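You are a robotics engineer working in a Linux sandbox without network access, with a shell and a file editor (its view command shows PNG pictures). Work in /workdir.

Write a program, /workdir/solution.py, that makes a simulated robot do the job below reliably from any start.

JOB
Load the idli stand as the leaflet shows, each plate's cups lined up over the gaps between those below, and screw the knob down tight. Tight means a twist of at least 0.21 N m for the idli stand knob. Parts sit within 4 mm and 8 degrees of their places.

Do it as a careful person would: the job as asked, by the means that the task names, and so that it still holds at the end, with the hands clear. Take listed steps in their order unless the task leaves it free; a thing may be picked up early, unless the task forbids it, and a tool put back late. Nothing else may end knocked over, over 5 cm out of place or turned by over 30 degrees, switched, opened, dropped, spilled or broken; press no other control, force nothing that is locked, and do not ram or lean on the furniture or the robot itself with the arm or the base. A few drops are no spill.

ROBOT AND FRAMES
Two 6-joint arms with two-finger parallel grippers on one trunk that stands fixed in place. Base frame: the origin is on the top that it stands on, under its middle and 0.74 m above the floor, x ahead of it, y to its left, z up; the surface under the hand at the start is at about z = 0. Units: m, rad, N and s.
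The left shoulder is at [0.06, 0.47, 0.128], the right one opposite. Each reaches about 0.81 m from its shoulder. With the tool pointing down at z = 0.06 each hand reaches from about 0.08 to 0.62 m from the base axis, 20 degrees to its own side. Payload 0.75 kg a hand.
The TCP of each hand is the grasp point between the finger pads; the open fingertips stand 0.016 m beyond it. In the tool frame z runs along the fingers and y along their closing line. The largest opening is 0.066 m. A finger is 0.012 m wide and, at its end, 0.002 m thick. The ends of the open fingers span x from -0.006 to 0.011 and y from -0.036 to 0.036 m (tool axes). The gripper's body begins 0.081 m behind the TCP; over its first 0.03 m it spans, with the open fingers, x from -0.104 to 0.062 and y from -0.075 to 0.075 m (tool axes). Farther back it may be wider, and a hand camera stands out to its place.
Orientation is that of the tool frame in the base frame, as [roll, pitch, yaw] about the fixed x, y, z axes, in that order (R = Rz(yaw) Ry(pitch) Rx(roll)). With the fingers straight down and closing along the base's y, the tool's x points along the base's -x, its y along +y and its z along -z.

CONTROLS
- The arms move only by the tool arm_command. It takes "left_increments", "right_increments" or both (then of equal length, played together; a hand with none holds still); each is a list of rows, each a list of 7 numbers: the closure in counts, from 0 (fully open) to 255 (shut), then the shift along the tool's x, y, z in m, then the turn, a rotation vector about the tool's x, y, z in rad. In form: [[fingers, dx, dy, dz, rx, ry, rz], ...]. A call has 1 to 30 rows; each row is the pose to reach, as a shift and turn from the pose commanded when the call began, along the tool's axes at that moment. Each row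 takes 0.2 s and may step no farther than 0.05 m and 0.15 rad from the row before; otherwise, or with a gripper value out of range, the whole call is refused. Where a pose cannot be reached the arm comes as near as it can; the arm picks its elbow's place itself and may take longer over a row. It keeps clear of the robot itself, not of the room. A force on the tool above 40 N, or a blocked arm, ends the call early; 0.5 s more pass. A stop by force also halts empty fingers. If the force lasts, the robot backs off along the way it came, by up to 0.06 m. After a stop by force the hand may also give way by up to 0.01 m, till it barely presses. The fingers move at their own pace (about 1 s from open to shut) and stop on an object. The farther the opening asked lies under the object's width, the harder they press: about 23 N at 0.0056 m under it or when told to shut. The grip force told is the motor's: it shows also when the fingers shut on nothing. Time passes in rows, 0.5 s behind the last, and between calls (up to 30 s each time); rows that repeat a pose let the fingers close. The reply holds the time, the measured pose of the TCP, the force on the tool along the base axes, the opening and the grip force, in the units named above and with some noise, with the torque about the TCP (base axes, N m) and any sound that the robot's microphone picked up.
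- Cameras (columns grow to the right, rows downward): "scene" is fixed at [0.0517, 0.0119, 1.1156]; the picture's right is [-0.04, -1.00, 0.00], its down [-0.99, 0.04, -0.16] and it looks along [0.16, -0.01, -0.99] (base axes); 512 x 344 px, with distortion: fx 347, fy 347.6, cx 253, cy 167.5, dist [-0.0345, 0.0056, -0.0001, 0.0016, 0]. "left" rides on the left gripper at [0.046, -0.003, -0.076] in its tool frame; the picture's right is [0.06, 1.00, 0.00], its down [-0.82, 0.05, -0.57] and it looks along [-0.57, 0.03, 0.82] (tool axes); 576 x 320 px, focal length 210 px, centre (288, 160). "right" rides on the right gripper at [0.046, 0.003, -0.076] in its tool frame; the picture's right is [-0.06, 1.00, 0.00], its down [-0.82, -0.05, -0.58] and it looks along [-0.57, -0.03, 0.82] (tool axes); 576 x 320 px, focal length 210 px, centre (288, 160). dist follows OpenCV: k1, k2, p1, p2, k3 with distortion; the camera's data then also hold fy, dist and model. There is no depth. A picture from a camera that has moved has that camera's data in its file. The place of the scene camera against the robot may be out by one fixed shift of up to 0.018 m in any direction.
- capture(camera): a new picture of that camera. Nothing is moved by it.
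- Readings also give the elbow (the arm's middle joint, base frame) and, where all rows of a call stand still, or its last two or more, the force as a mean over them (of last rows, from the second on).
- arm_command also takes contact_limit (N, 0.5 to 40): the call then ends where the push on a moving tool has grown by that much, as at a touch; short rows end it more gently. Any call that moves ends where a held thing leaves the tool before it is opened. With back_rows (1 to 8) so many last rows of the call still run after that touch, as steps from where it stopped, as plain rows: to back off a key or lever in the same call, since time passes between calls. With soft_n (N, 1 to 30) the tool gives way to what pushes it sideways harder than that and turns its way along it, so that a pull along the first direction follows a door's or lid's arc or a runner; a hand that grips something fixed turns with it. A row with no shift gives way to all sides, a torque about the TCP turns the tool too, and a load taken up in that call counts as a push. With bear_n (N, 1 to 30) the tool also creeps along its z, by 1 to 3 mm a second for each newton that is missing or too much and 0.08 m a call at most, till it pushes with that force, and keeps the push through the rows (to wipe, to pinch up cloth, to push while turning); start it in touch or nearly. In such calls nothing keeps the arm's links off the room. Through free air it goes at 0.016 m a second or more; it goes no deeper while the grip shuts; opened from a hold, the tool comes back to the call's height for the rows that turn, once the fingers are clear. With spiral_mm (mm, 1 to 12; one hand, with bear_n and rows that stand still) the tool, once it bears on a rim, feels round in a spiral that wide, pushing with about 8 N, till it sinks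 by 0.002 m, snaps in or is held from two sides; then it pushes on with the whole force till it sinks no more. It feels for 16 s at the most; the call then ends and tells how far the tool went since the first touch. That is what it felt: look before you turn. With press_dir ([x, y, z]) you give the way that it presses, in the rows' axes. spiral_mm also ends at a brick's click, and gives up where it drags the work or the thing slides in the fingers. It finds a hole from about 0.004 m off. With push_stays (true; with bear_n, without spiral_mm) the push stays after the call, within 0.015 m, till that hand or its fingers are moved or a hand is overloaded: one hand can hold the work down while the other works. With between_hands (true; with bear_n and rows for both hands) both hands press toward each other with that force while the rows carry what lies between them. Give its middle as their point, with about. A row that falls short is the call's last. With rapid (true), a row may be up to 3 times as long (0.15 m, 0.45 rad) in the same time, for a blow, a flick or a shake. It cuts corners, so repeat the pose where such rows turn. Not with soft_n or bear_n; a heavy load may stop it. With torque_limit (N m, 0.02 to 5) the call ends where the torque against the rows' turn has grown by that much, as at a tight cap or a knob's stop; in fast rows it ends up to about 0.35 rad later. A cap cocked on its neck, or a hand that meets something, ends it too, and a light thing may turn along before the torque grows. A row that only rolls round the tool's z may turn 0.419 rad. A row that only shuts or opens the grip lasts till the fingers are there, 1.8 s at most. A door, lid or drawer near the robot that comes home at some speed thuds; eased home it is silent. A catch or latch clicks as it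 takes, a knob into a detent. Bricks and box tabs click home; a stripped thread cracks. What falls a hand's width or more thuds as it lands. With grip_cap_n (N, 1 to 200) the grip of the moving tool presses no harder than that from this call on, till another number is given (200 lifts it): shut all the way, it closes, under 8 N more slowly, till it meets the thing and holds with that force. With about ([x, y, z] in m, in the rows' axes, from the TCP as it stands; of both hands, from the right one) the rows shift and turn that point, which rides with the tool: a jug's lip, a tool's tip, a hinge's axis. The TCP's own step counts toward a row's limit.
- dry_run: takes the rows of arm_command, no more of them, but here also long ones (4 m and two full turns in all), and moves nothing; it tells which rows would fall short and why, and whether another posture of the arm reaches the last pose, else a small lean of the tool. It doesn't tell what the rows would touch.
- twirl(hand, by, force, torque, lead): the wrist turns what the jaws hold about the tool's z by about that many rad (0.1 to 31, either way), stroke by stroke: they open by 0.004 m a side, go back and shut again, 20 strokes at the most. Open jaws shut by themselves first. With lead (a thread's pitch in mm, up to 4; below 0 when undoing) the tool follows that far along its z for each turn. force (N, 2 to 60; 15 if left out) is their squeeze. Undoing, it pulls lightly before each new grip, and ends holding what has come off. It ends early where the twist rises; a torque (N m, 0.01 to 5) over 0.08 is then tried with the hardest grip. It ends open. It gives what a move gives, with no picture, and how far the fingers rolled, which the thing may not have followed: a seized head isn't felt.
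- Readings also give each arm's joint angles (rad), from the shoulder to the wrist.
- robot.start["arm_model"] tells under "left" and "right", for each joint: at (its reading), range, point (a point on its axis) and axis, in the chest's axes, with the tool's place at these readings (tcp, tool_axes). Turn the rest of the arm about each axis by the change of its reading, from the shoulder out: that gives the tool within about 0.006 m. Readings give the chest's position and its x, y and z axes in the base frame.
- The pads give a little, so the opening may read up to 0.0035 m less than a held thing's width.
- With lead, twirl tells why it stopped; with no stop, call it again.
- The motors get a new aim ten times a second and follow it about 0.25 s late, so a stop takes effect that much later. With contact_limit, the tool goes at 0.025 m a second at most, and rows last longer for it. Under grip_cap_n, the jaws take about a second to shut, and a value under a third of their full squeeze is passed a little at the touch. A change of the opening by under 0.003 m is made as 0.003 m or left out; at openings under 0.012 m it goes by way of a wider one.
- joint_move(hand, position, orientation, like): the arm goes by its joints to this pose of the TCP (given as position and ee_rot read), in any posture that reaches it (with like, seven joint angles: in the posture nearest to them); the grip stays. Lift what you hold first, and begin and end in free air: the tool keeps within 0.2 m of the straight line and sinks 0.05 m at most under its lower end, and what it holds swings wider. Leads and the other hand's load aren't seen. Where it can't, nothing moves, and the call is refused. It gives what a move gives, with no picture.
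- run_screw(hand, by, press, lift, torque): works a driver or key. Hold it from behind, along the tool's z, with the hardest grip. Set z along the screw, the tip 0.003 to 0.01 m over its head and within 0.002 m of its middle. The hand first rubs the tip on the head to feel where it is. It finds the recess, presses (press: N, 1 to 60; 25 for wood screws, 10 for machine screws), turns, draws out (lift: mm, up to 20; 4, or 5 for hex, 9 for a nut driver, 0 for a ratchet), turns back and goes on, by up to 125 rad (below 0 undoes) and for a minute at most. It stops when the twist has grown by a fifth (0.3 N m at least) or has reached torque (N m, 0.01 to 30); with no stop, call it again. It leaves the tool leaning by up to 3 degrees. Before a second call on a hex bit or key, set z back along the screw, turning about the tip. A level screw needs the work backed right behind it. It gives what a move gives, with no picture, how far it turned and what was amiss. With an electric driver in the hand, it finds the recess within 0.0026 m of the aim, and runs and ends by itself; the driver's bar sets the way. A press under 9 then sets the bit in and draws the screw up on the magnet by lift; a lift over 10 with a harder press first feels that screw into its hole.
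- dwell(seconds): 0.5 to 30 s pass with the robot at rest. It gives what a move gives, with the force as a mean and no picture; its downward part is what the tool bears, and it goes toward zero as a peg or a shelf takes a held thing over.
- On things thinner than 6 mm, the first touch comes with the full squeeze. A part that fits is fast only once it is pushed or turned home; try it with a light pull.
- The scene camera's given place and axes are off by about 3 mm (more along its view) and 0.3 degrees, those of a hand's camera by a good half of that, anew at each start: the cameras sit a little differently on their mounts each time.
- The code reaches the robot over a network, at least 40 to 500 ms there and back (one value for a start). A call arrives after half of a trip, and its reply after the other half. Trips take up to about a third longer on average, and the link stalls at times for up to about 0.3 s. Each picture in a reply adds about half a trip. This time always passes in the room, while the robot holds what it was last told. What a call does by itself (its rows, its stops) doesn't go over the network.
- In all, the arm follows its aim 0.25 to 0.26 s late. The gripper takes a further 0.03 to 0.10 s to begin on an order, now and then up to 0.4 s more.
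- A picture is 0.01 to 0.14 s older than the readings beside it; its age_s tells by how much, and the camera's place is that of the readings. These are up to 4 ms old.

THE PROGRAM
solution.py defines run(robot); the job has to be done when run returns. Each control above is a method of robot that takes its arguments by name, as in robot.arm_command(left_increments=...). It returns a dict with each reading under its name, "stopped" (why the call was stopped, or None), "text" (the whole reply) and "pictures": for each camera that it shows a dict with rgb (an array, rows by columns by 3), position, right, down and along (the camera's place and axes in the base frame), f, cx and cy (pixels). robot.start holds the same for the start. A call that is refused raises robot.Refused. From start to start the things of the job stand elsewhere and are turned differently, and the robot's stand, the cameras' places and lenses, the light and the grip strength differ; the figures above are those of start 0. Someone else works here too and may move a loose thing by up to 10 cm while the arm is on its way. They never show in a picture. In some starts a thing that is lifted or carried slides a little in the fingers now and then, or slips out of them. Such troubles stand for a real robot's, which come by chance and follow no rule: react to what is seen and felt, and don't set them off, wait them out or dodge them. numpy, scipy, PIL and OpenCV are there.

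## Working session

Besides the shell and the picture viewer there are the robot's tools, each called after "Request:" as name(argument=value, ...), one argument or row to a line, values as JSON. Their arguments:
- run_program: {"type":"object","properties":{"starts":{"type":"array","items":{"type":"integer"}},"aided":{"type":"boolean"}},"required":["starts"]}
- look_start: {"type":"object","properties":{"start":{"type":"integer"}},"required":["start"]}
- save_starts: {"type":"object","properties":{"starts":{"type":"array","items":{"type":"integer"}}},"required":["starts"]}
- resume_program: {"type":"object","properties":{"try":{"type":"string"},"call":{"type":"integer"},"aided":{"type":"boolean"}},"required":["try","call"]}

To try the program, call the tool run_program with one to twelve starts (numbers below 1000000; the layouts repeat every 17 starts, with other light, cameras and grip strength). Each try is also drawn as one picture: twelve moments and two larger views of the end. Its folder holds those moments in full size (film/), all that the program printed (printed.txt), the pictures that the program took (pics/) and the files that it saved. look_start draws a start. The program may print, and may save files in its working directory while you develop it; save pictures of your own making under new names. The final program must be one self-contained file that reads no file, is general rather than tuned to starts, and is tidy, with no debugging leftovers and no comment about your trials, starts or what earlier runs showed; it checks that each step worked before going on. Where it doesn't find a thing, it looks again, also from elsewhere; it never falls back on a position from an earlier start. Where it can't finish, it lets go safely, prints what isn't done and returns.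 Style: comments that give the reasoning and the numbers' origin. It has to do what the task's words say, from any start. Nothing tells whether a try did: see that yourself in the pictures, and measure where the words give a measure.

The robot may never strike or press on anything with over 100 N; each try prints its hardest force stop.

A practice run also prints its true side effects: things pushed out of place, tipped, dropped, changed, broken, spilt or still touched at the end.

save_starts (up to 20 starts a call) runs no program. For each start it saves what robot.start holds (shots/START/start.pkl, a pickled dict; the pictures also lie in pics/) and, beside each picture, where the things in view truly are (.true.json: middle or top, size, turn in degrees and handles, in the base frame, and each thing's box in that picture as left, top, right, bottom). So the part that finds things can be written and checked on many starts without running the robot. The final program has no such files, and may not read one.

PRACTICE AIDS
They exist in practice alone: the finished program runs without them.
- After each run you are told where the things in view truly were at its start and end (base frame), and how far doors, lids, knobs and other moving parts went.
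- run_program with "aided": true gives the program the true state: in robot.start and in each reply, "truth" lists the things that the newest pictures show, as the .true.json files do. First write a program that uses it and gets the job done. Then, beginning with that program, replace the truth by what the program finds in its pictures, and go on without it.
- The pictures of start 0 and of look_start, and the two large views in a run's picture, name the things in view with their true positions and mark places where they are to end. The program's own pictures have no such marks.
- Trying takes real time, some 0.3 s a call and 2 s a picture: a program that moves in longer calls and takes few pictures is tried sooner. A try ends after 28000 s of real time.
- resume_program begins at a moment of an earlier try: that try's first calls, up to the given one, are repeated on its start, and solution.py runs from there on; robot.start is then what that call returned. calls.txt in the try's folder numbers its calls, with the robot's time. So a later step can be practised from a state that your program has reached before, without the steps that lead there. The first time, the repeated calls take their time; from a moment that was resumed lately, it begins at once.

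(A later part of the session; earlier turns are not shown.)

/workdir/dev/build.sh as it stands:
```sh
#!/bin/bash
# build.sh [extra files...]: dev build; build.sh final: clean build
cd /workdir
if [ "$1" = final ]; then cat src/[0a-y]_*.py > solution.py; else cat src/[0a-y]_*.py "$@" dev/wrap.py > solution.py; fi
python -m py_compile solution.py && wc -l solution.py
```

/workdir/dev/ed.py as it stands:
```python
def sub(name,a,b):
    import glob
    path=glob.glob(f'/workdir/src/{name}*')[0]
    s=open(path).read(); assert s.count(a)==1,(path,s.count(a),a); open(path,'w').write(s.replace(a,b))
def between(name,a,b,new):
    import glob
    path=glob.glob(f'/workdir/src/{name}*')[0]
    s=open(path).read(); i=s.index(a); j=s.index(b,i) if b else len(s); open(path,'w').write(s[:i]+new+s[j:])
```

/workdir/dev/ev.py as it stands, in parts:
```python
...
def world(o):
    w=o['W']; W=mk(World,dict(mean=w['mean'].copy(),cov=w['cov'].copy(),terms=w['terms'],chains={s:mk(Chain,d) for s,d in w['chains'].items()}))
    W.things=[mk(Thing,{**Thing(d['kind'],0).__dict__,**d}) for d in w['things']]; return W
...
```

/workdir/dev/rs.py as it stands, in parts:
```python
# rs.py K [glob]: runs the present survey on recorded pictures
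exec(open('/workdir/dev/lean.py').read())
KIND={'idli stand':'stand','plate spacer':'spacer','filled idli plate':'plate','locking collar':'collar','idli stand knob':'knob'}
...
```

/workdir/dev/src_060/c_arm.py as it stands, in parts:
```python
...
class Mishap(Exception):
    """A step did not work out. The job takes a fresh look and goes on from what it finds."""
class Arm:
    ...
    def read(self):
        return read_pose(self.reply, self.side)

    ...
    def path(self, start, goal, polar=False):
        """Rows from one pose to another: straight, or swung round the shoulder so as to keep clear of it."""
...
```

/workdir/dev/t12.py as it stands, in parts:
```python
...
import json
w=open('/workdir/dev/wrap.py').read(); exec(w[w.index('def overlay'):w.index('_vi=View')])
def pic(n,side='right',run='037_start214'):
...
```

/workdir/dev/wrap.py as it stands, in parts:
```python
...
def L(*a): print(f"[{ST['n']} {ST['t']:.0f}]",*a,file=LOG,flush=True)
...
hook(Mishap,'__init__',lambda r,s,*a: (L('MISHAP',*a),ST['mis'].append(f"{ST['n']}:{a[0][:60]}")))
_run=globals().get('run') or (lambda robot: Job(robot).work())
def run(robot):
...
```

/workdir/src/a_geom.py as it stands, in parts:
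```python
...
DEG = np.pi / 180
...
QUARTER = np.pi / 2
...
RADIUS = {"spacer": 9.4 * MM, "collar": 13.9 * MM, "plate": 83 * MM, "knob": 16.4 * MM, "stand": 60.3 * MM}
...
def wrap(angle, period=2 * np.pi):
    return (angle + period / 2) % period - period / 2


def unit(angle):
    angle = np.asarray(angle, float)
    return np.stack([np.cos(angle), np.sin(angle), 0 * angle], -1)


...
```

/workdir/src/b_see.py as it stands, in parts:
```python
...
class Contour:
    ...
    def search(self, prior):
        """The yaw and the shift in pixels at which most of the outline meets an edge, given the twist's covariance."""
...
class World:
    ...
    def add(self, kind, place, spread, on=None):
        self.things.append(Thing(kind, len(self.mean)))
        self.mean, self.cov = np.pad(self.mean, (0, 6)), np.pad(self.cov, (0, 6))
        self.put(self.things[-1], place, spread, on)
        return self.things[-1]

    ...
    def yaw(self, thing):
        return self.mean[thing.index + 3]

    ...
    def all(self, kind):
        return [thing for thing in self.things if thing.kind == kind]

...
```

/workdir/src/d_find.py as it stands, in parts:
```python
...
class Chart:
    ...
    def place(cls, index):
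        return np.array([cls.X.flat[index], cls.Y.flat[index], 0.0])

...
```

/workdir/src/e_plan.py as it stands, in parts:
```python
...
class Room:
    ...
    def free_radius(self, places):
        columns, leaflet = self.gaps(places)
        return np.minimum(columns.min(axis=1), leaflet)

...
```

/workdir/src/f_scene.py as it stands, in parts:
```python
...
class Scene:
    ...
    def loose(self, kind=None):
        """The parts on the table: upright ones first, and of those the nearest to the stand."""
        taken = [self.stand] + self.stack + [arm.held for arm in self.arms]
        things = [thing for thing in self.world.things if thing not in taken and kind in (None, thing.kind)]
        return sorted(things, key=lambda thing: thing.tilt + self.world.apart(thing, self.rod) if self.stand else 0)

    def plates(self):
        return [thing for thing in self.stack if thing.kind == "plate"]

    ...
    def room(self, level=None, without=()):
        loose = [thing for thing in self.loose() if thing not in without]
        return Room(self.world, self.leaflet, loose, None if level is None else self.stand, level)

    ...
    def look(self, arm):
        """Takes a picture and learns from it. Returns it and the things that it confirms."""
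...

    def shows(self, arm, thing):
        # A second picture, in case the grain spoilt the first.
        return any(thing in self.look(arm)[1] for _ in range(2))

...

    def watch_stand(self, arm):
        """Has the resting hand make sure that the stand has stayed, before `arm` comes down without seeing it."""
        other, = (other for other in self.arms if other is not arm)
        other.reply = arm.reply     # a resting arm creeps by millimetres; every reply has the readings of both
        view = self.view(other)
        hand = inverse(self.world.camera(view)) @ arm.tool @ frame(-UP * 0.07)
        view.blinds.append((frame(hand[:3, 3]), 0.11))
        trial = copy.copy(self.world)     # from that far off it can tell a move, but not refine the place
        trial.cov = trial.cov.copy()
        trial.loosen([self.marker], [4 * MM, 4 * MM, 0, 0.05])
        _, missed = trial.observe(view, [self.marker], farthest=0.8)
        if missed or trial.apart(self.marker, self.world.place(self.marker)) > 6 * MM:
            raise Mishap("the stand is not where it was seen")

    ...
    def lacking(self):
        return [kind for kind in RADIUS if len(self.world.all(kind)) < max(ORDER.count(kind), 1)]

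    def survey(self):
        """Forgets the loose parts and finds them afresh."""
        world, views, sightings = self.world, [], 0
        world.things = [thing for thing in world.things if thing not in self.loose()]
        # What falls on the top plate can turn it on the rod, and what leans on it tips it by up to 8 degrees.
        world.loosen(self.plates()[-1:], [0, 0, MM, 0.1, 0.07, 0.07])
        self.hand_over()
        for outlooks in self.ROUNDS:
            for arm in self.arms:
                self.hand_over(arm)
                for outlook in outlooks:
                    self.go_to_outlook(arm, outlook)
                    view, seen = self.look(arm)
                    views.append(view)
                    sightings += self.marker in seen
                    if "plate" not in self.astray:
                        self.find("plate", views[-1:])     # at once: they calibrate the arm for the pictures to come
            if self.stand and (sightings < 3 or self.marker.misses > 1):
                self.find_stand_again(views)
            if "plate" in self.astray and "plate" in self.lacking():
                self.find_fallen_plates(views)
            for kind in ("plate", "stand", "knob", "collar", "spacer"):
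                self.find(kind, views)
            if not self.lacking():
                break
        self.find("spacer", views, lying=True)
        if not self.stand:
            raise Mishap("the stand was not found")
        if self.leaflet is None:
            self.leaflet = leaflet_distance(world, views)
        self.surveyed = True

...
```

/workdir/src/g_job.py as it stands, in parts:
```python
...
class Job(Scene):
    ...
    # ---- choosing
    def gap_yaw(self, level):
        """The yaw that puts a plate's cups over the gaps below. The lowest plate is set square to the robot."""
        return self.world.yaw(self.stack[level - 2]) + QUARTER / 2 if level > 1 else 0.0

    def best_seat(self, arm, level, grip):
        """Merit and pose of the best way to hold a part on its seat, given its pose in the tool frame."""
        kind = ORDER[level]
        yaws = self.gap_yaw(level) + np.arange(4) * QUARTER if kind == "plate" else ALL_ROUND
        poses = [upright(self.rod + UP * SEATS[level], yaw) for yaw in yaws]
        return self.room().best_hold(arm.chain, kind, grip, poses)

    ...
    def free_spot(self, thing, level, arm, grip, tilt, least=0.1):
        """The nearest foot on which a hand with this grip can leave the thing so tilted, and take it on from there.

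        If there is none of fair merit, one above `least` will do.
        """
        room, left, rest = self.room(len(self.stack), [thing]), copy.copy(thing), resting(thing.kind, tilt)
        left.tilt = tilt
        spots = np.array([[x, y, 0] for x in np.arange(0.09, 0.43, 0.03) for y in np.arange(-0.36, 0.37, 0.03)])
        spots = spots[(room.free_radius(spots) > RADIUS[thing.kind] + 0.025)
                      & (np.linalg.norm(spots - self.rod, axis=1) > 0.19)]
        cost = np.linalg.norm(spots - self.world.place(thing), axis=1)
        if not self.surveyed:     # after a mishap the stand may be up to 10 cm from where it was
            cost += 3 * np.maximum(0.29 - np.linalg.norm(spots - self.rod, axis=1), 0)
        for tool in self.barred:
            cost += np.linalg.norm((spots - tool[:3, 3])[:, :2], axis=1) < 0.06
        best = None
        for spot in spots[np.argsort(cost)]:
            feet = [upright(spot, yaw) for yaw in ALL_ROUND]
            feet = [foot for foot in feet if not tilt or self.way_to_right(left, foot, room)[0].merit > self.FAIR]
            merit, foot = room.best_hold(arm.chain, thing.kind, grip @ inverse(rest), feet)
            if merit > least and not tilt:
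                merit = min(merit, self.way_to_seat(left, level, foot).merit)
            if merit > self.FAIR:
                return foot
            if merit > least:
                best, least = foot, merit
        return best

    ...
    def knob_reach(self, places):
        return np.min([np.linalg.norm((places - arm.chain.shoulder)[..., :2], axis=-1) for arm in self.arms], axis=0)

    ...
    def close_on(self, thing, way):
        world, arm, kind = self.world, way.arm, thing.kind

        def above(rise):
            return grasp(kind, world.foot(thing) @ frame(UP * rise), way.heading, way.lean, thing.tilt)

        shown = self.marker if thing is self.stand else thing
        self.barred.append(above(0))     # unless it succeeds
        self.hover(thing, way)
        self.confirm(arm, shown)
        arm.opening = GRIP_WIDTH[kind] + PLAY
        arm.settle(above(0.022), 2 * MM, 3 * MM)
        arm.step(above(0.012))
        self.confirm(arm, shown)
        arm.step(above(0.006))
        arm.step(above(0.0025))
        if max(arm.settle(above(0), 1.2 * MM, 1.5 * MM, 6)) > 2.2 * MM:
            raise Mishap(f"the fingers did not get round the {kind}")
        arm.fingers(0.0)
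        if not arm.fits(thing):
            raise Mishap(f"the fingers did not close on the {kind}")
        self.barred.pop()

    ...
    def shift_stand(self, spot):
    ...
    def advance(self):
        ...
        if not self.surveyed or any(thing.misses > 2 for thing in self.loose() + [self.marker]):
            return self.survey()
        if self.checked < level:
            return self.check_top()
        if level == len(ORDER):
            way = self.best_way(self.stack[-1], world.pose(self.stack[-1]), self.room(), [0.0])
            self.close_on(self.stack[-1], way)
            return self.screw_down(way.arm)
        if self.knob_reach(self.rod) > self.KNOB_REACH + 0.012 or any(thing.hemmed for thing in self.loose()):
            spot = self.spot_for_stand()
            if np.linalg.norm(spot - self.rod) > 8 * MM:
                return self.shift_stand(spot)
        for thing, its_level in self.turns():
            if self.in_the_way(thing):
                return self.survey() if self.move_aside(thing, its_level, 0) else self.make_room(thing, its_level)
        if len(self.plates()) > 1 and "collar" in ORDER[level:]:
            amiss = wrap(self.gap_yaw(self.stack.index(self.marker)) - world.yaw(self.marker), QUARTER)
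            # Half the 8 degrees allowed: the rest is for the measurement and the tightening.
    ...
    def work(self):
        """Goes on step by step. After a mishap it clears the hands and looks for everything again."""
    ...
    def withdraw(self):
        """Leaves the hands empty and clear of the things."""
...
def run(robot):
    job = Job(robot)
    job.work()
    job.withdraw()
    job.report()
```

View /tmp/a.png

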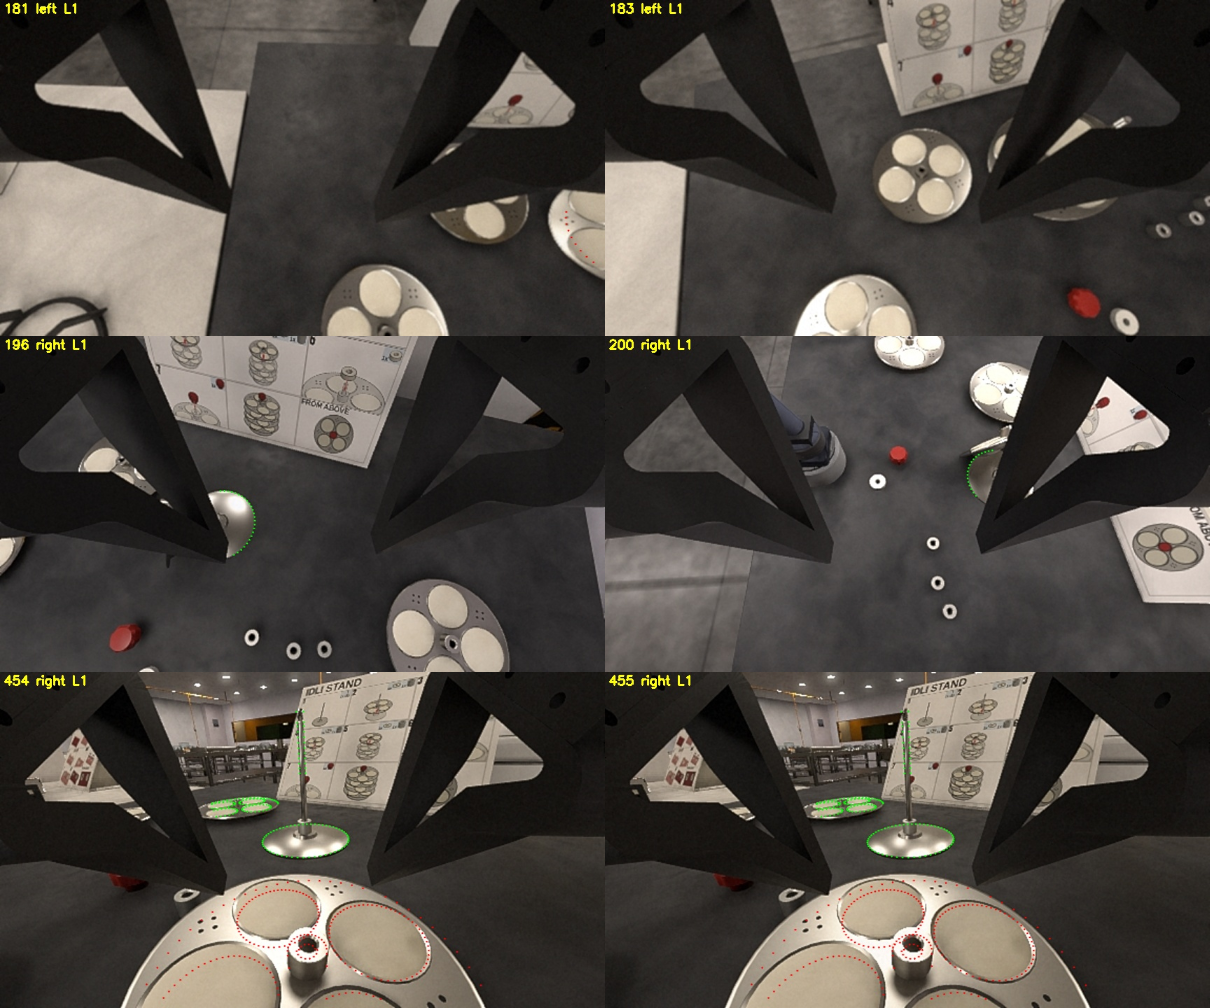

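```bash
cd /workdir; cat > /tmp/e4.py <<'EOF'
import sys; sys.path.insert(0,'/workdir/dev')
from ed import sub, between
sub('f_scene','''        world, views, sightings = self.world, [], 0
''','''        world, views, sightings, first = self.world, [], 0, self.leaflet is None
''')
sub('f_scene','''if "plate" not in self.astray:''','''if first:''')
sub('f_scene','''if "plate" in self.astray and "plate" in self.lacking():''','''if not first and "plate" in self.lacking():''')
sub('f_scene','''        if self.leaflet is None:
''','''        if first:
''')
between('g_job','    def gap_yaw(','    def best_seat(','''    def gap_yaw(self, level):
        """The yaw that puts a plate's cups over the gaps below. The lowest plate is set square to the robot."""
        below = self.plates()[:level // 2]
        return self.world.yaw(below[-1]) + (level // 2 + 1 - len(below)) * QUARTER / 2 if below else 0.0

''')
sub('g_job','''        for tool in self.barred:
''','''        if self.lacking() and thing.kind == "plate":     # what is lacking may lie under it
            cost += np.linalg.norm(spots - self.world.place(thing), axis=1) < 2 * RADIUS["plate"]
        for tool in self.barred:
''')
sub('g_job','''        shown = self.marker if thing is self.stand else thing
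''','''        shown = [thing] + [self.marker] * (thing is self.stand)     # a hand at the rod may see only one of the two
''')
s=open('/workdir/src/g_job.py').read().replace('self.confirm(arm, shown)','self.confirm(arm, *shown)'); open('/workdir/src/g_job.py','w').write(s)
between('f_scene','    def shows(','    def watch_stand(','''    def shows(self, arm, *things):
        """Whether any of the things is seen at its place. A second picture is taken if the grain spoils the first."""
        return any(set(things) & set(self.look(arm)[1]) for _ in range(2))

    def confirm(self, arm, *things):
        if not self.shows(arm, *things):
            raise Mishap(f"the {things[0].kind} is not where it was seen")

''')
sub('g_job','''        if self.knob_reach(self.rod) > self.KNOB_REACH + 0.012 or any(thing.hemmed for thing in self.loose()):
''','''        # Once there are parts on the stand, it is moved only if it has to be.
        far = self.knob_reach(self.rod) > self.KNOB_REACH + (0.022 if self.stack else 0.012)
        if far or any(thing.hemmed for thing in self.loose()):
''')
EOF
python /tmp/e4.py; dev/build.sh final; cat dev/drops.py
```

```text
1880 solution.py
import pickle,glob,sys,numpy as np
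for d in sorted(glob.glob(f'runs/{sys.argv[1]}*')):
    R=pickle.load(open(d+'/rec.pkl','rb')); T=[o['truth'] for _,_,o in R if isinstance(o,dict) and o.get('truth')][-1]
    print(d[5:],' | '.join(f"{t['name'].split()[-1]} {t['centre']} y{t['yaw']} t{t['tilt']}" for t in T if t['tilt']>3 and 'leaflet' not in t['name']))
```

```bash
cd /workdir; cat > dev/drops2.py <<'EOF'
import glob,re,sys,numpy as np
rows=[]
for d in sorted(glob.glob('runs/0[3-6]*_start*')):
    try: tr=open(d+'/trace.txt').read().split('\n')
    except: continue
    if any('DROP' in l for l in tr) and d[5:8] not in('061','062'): continue
    for i,l in enumerate(tr):
        if 'MISHAP' in l and ('left the tool' in l or 'no longer in the fingers' in l):
            k=max([j for j in range(i) if ' TAKE ' in tr[j]],default=None)
            if k is None: continue
            m=re.search(r'TAKE (\d+) (\w+) (\w+) \[(.*?)\]',tr[k]); kind=m[3]; src=np.array(m[4].split(),float)
            phase=[w for w in ('THREAD','SET_DOWN','SEAT','SCREW') if any(w in x for x in tr[k:i])]
            moves=[x for x in tr[k:i] if ' move ' in x or ' step ' in x]
            nxt=[j for j in range(i,len(tr)) if 'SURVEY' in tr[j]]
            T=[x for x in tr[nxt[0]:] if 'TRUTH' in x][:1] if nxt else []
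            B=[x for x in tr[:k] if 'TRUTH' in x][-1:]
            s=''
            if T and B:
                P=lambda x:[(a,np.array(eval(b))*1e3,float(c),float(t)) for a,b,c,t in re.findall(r'(\w+) (\[.*?\]) (\S+) y\S+ t(\d+)',x)]
                now,bef=P(T[0]),P(B[0]); st=[p for p in now if p[0]=='stand']
                new=[p for p in now if p[0]==kind and all(np.linalg.norm(p[1]-q[1])>4 for q in bef if q[0]==kind)]
                if st and new: p=new[0]; s='landed %.0f from rod, %.0f from source, z %.0f t%.0f'%(np.linalg.norm(p[1]-st[0][1]),np.linalg.norm(p[1]-src[:2]),p[2]*1e3,p[3])
            print(d[5:],'L',m[1],kind,phase[-1:] ,'after',sum(1 for x in tr[k:i] if ' move ' in x),'moves',s)
EOF
python dev/drops2.py
```

```text
031_start75 L 9 knob [] after 3 moves landed 166 from rod, 106 from source, z -7 t89
031_start77 L 4 spacer [] after 3 moves landed 280 from rod, 3 from source, z 0 t0
032_start75 L 9 knob [] after 3 moves landed 271 from rod, 79 from source, z -7 t89
033_start91 L 4 spacer [] after 3 moves landed 249 from rod, 90 from source, z 0 t0
033_start96 L 1 plate [] after 3 moves landed 191 from rod, 5 from source, z 0 t0
033_start96 L 7 plate [] after 3 moves landed 406 from rod, 13 from source, z 0 t0
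033_start96 L 7 plate ['THREAD'] after 4 moves landed 170 from rod, 239 from source, z 0 t0
034_start101 L 3 plate [] after 2 moves 
035_start112 L 7 plate [] after 2 moves 
035_start114 L 5 plate [] after 2 moves 
035_start117 L 7 plate ['THREAD'] after 4 moves landed 399 from rod, 43 from source, z 0 t0
049_start236 L 4 spacer [] after 3 moves landed 207 from rod, 79 from source, z -4 t90
054_start240 L 9 knob ['THREAD'] after 29 moves 
058_start269 L 0 spacer [] after 4 moves landed 119 from rod, 262 from source, z -4 t90
059_start250 L 7 plate [] after 2 moves 
059_start272 L 2 spacer [] after 2 moves landed 178 from rod, 28 from source, z -4 t90
059_start274 L 6 spacer [] after 3 moves landed 231 from rod, 8 from source, z 0 t0
059_start277 L 1 plate [] after 3 moves landed 206 from rod, 4 from source, z 0 t0
059_start277 L 3 plate [] after 2 moves 
059_start280 L 1 plate [] after 3 moves landed 183 from rod, 9 from source, z 0 t0
060_start282 L 1 plate ['THREAD'] after 5 moves landed 85 from rod, 191 from source, z -12 t9
062_start294 L 3 plate [] after 3 moves landed 145 from rod, 30 from source, z -8 t6
062_start297 L 0 spacer [] after 3 moves 
062_start302 L 5 plate [] after 2 moves 
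```

```bash
cd /workdir; cat > dev/x15.py <<'EOF'


# probe: shifts the loaded stand
_advance0=Job.advance
def _advance(job):
    level=len(job.stack); done=ST.setdefault('shifted',set())
    st=job.arms[0].robot.start; h=int(abs(sum(st['left_position'])+sum(st['right_position']))*1e4+abs(st['left_ee_rot'][1])*1e5)
    if job.surveyed and job.checked==level and level in ((2,5,8),(3,6,9),(4,7,9))[h%3] and level not in done:
        done.add(level)
        spots=job.rod+0.03*unit(np.arange(12)*30*DEG)
        free=job.room().free_radius(spots)-5*np.maximum(job.knob_reach(spots)-job.KNOB_REACH,0)
        print('SHIFT at',level,'free %.3f'%free.max())
        if free.max()>0.09: return job.shift_stand(spots[free.argmax()])
    return _advance0(job)
Job.advance=_advance
EOF
dev/build.sh dev/x15.py
```

```text
2024 solution.py
```

Request:
run_program(
  starts=[299,292,294,297,302,303],
  aided=true,
)

```text
start 299: the program ran to its end; ended at 1922 s after 1131 calls; force stops 0; side effects: none; picture: runs/063_start299/film.png
truly, at the start (base frame, m): idli stand middle [0.357, -0.01, 0.081], turned -83.0 degrees; plate spacer middle [0.202, 0.066, 0.009], turned 177.0 degrees; filled idli plate middle [0.4, 0.175, 0.014], turned -82.0 degrees; plate spacer middle [0.252, -0.213, 0.009], turned 160.0 degrees; filled idli plate middle [0.39, -0.191, 0.014], turned -102.0 degrees; plate spacer middle [0.15, -0.095, 0.009], turned -172.0 degrees; filled idli plate middle [0.249, 0.295, 0.014], turned -90.0 degrees; plate spacer middle [0.154, -0.235, 0.009], turned -132.0 degrees; filled idli plate middle [0.327, -0.371, 0.014], turned -121.0 degrees; locking collar middle [0.196, 0.136, 0.005], turned 35.0 degrees; idli stand knob middle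 [0.237, -0.13, 0.013], turned -71.0 degrees; idli stand leaflet middle [0.615, -0.035, 0.133], turned -90.0 degrees
truly, at the end (base frame, m): idli stand middle [0.324, 0.073, 0.081], turned -84.0 degrees; filled idli plate middle [0.324, 0.074, 0.03], turned 3.0 degrees; filled idli plate middle [0.324, 0.074, 0.062], turned -42.0 degrees; filled idli plate middle [0.325, 0.073, 0.094], turned -177.0 degrees; filled idli plate middle [0.325, 0.074, 0.126], turned -132.0 degrees; locking collar middle [0.325, 0.073, 0.144], turned 4.0 degrees; idli stand knob middle [0.324, 0.073, 0.162], turned 15.0 degrees
Trying again: the stand is not where it was seen.
Trying again: the left arm stopped: stopped in row 4 (left hand): the held thing left the tool; the commanded pose is now the measured one.
Trying again: the spacer is not where it was seen.
SHIFT at 4 free 0.147
SHIFT at 7 free 0.155
SHIFT at 9 free 0.205
The stand is loaded and the knob is tight.
calls 1131 t 1922.2 level 10 tight True

start 292: the program ran to its end; ended at 1427 s after 830 calls; force stops 0; side effects: none; picture: runs/063_start292/film.png
truly, at the start (base frame, m): idli stand middle [0.26, -0.068, 0.081], turned -90.0 degrees; plate spacer middle [0.049, -0.078, 0.009], turned 60.0 degrees; filled idli plate middle [0.353, 0.103, 0.014], turned -93.0 degrees; plate spacer middle [0.081, -0.009, 0.009], turned 179.0 degrees; filled idli plate middle [0.349, -0.269, 0.014], turned -97.0 degrees; plate spacer middle [0.133, -0.021, 0.009], turned 76.0 degrees; filled idli plate middle [0.3, 0.324, 0.014], turned -58.0 degrees; plate spacer middle [0.093, -0.222, 0.009], turned 91.0 degrees; filled idli plate middle [0.271, -0.512, 0.014], turned -11.0 degrees; locking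 collar middle [0.108, -0.125, 0.005], turned 11.0 degrees; idli stand knob middle [0.214, -0.224, 0.013], turned -79.0 degrees; idli stand leaflet middle [0.568, -0.072, 0.133], turned -90.0 degrees
truly, at the end (base frame, m): idli stand middle [0.26, -0.003, 0.081], turned -87.0 degrees; filled idli plate middle [0.26, -0.002, 0.03], turned -177.0 degrees; filled idli plate middle [0.26, -0.003, 0.062], turned -43.0 degrees; filled idli plate middle [0.26, -0.003, 0.094], turned -178.0 degrees; filled idli plate middle [0.26, -0.003, 0.126], turned 136.0 degrees; locking collar middle [0.26, -0.003, 0.144], turned 22.0 degrees; idli stand knob middle [0.26, -0.003, 0.162], turned -103.0 degrees
Trying again: the plate is not where it was seen.
SHIFT at 3 free 0.162
SHIFT at 6 free 0.189
SHIFT at 9 free 0.205
The stand is loaded and the knob is tight.
calls 830 t 1426.6 level 10 tight True

start 294: the program ran to its end; ended at 1270 s after 835 calls; force stops 0; side effects: none; picture: runs/063_start294/film.png
truly, at the start (base frame, m): idli stand middle [0.248, 0.034, 0.081], turned -93.0 degrees; plate spacer middle [0.37, 0.045, 0.009], turned -161.0 degrees; filled idli plate middle [0.358, 0.27, 0.014], turned -98.0 degrees; plate spacer middle [0.144, 0.05, 0.009], turned -139.0 degrees; filled idli plate middle [0.34, -0.154, 0.014], turned -104.0 degrees; plate spacer middle [0.405, 0.12, 0.009], turned -44.0 degrees; filled idli plate middle [0.189, 0.308, 0.014], turned -95.0 degrees; plate spacer middle [0.109, -0.25, 0.009], turned 115.0 degrees; filled idli plate middle [0.234, -0.321, 0.014], turned -93.0 degrees; locking collar middle [0.122, 0.156, 0.005], turned -118.0 degrees; idli stand knob middle [0.141, -0.018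, 0.013], turned -73.0 degrees; idli stand leaflet middle [0.568, 0.015, 0.133], turned -89.0 degrees
truly, at the end (base frame, m): idli stand middle [0.257, 0.054, 0.081], turned -89.0 degrees; filled idli plate middle [0.256, 0.054, 0.062], turned -132.0 degrees; filled idli plate middle [0.257, 0.054, 0.03], turned 3.0 degrees; filled idli plate middle [0.257, 0.053, 0.094], turned 3.0 degrees; filled idli plate middle [0.257, 0.053, 0.126], turned 47.0 degrees; locking collar middle [0.257, 0.053, 0.144], turned 91.0 degrees; idli stand knob middle [0.257, 0.054, 0.162], turned -21.0 degrees
SHIFT at 2 free 0.142
SHIFT at 5 free 0.200
SHIFT at 8 free 0.213
The stand is loaded and the knob is tight.
calls 835 t 1270.2 level 10 tight True

start 297: the program ran to its end; ended at 2017 s after 1013 calls; force stops 0; side effects: none; picture: runs/063_start297/film.png
truly, at the start (base frame, m): idli stand middle [0.335, -0.05, 0.081], turned -91.0 degrees; plate spacer middle [0.197, -0.165, 0.009], turned -97.0 degrees; filled idli plate middle [0.39, 0.15, 0.014], turned -80.0 degrees; plate spacer middle [0.455, -0.032, 0.009], turned -20.0 degrees; filled idli plate middle [0.396, -0.237, 0.014], turned -98.0 degrees; plate spacer middle [0.246, -0.143, 0.009], turned -159.0 degrees; filled idli plate middle [0.189, 0.305, 0.014], turned -87.0 degrees; plate spacer middle [0.212, -0.264, 0.009], turned -17.0 degrees; filled idli plate middle [0.267, -0.425, 0.014], turned -87.0 degrees; locking collar middle [0.11, -0.048, 0.005], turned -137.0 degrees; idli stand knob middle [0.22, -0.022, 0.013], turned -28.0 degrees; idli stand leaflet middle [0.609, -0.06, 0.133], turned -90.0 degrees
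truly, at the end (base frame, m): idli stand middle [0.337, -0.05, 0.081], turned -92.0 degrees; filled idli plate middle [0.336, -0.05, 0.03], turned 179.0 degrees; filled idli plate middle [0.337, -0.05, 0.062], turned -137.0 degrees; filled idli plate middle [0.337, -0.05, 0.094], turned -2.0 degrees; filled idli plate middle [0.337, -0.05, 0.126], turned -136.0 degrees; locking collar middle [0.337, -0.051, 0.144], turned 161.0 degrees; idli stand knob middle [0.337, -0.05, 0.162], turned -92.0 degrees
Trying again: the plate is not where it was seen.
SHIFT at 2 free 0.116
Trying again: the right arm stopped: stopped in row 4 (right hand): the held thing left the tool; the commanded pose is now the measured one.
SHIFT at 5 free 0.171
SHIFT at 8 free 0.179
Trying again: the fingers did not get round the stand.
The stand is loaded and the knob is tight.
calls 1013 t 2016.6 level 10 tight True

start 302: the program ran to its end; ended at 1306 s after 824 calls; force stops 0; side effects: none; picture: runs/063_start302/film.png
truly, at the start (base frame, m): idli stand middle [0.31, -0.01, 0.081], turned -90.0 degrees; plate spacer middle [0.417, -0.017, 0.009], turned -180.0 degrees; filled idli plate middle [0.378, 0.181, 0.014], turned 0.0 degrees; plate spacer middle [0.09, 0.087, 0.009], turned 164.0 degrees; filled idli plate middle [0.377, -0.173, 0.014], turned -91.0 degrees; plate spacer middle [0.043, 0.207, 0.009], turned 7.0 degrees; filled idli plate middle [0.256, 0.423, 0.014], turned 20.0 degrees; plate spacer middle [0.227, 0.153, 0.009], turned 88.0 degrees; filled idli plate middle [0.38, -0.39, 0.014], turned -62.0 degrees; locking collar middle [0.226, -0.139, 0.005], turned 101.0 degrees; idli stand knob middle [0.137, -0.019, 0.013],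 turned -114.0 degrees; idli stand leaflet middle [0.612, 0.013, 0.133], turned -89.0 degrees
truly, at the end (base frame, m): idli stand middle [0.335, -0.089, 0.081], turned -93.0 degrees; filled idli plate middle [0.335, -0.09, 0.062], turned 43.0 degrees; filled idli plate middle [0.335, -0.089, 0.03], turned 178.0 degrees; filled idli plate middle [0.336, -0.089, 0.126], turned -136.0 degrees; filled idli plate middle [0.336, -0.089, 0.094], turned -91.0 degrees; locking collar middle [0.336, -0.089, 0.144], turned 127.0 degrees; idli stand knob middle [0.335, -0.089, 0.162], turned -165.0 degrees
SHIFT at 3 free 0.123
SHIFT at 6 free 0.135
SHIFT at 9 free 0.190
The stand is loaded and the knob is tight.
calls 824 t 1305.4 level 10 tight True

start 303: the program ran to its end; ended at 1323 s after 770 calls; force stops 0; side effects: none; picture: runs/063_start303/film.png
truly, at the start (base frame, m): idli stand middle [0.346, 0.045, 0.081], turned -84.0 degrees; plate spacer middle [0.202, 0.057, 0.009], turned -74.0 degrees; filled idli plate middle [0.369, 0.217, 0.014], turned -94.0 degrees; plate spacer middle [0.137, 0.095, 0.009], turned 14.0 degrees; filled idli plate middle [0.376, -0.137, 0.014], turned -85.0 degrees; plate spacer middle [0.104, -0.063, 0.009], turned 106.0 degrees; filled idli plate middle [0.271, 0.438, 0.014], turned -129.0 degrees; plate spacer middle [0.186, -0.098, 0.009], turned 27.0 degrees; filled idli plate middle [0.145, -0.273, 0.014], turned 35.0 degrees; locking collar middle [0.242, 0.257, 0.005], turned 125.0 degrees; idli stand knob middle [0.145, 0.022, 0.013], turned -110.0 degrees; idli stand leaflet middle [0.615, 0.022, 0.133], turned -90.0 degrees
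truly, at the end (base frame, m): idli stand middle [0.34, 0.081, 0.081], turned -75.0 degrees; filled idli plate middle [0.34, 0.082, 0.03], turned 10.0 degrees; filled idli plate middle [0.34, 0.082, 0.062], turned -126.0 degrees; filled idli plate middle [0.34, 0.081, 0.094], turned -81.0 degrees; filled idli plate middle [0.34, 0.082, 0.126], turned 143.0 degrees; locking collar middle [0.34, 0.082, 0.144], turned 73.0 degrees; idli stand knob middle [0.34, 0.081, 0.162], turned -104.0 degrees
SHIFT at 3 free 0.132
SHIFT at 6 free 0.176
SHIFT at 9 free 0.185
The stand is loaded and the knob is tight.
calls 770 t 1322.7 level 10 tight True
```

```bash
cd /workdir; python - <<'EOF'
import sys; sys.path.insert(0,'/workdir/dev')
from ed import sub
sub('g_job','''    job.work()
    job.withdraw()
''','''    try:
        job.work()
    except Exception as fault:     # whatever it is, the hands must still let go and get clear
        print(f"Stopped by a fault: {fault!r}.")
    job.withdraw()
''')
p='/workdir/dev/wrap.py'; s=open(p).read()
s=s.replace("_run=globals().get('run')","""_work=Job.work
def _w(job):
    try: _work(job)
    except Exception: L(traceback.format_exc()); raise
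Job.work=_w
_run=globals().get('run')""")
open(p,'w').write(s)
EOF
grep -n "MISHAP" -B14 runs/063_start297/trace.txt | tail -16 | cut -c1-200; dev/build.sh; rm -rf dev/src_064; cp -r src dev/src_064
```

```text
--
798-[674 1410]   step l z 191.1 miss [ 2.51  0.62 -7.78] [0.54 0.27 0.27] F [ 12.5 -21.6   3.7] w 21.8 
799-[675 1412]   step l z 191.1 miss [ 2.52  0.7  -4.64] [0.33 0.04 0.39] F [ 1.3 -0.7 -8.2] w 21.8 
800-[676 1414]   step l z 191.1 miss [ 2.03 -0.11 -1.95] [ 0.13 -0.08  0.34] F [ 1.1 -0.7 -8.7] w 21.8 
801-[677 1416]   step l z 191.1 miss [ 1.83 -0.33  1.93] [-0.26 -0.19  0.28] F [  9.7 -16.1   1.6] w 21.8 
802-[678 1417]   step l z 181.1 miss [ 1.26 -0.4   4.24] [-0.42 -0.28  0.3 ] F [  9.6 -16.4   4. ] w 21.8 
803-[679 1417]  look l dtool [ 0.03  0.02 -0.02] seen st88 pl*74 missed 
804-[680 1419]   step l z 175.1 miss [ 0.09  0.91 -4.28] [0.52 0.28 0.24] F [ 1.8 -2.3  6.3] w 21.8 
805-[681 1421]   step l z 171.6 miss [-0.58 -0.14 -0.97] [0.17 0.08 0.2 ] F [  8.8 -15.9   0.5] w 21.8 
806-[682 1423]   step l z 169.1 miss [2.49 1.57 2.3 ] [0.04 0.   0.2 ] F [  9.6 -18.8   2. ] w 21.8 
807-[683 1424]   step l z 169.1 miss [2.13 0.82 1.8 ] [-0.18 -0.29 -0.03] F [ 12.  -19.7   3.1] w 21.8 
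808-[684 1426]   step l z 169.1 miss [ 0.54  0.46 -5.58] [ 0.5   0.11 -0.03] F [-7.5 15.8 -3.8] w 21.8 
809-[685 1428]   step l z 169.1 miss [ 1.23 -0.4   1.34] [-0.15 -0.38  0.03] F [ 1.5 -1.7 -8.2] w 21.8 
810-[686 1429]   step l z 169.1 miss [ 1.51 -0.72  2.63] [-0.35 -0.49  0.02] F [ 0.8 -1.1 -7.9] w 21.8 
811-[687 1431]   step l z 169.1 miss [ 1.32 -0.92  3.73] [-0.4  -0.52  0.03] F [ 2.6 -3.1 -5.6] w 21.8 
812:[687 1431] MISHAP the fingers did not get round the stand
2017 solution.py
```

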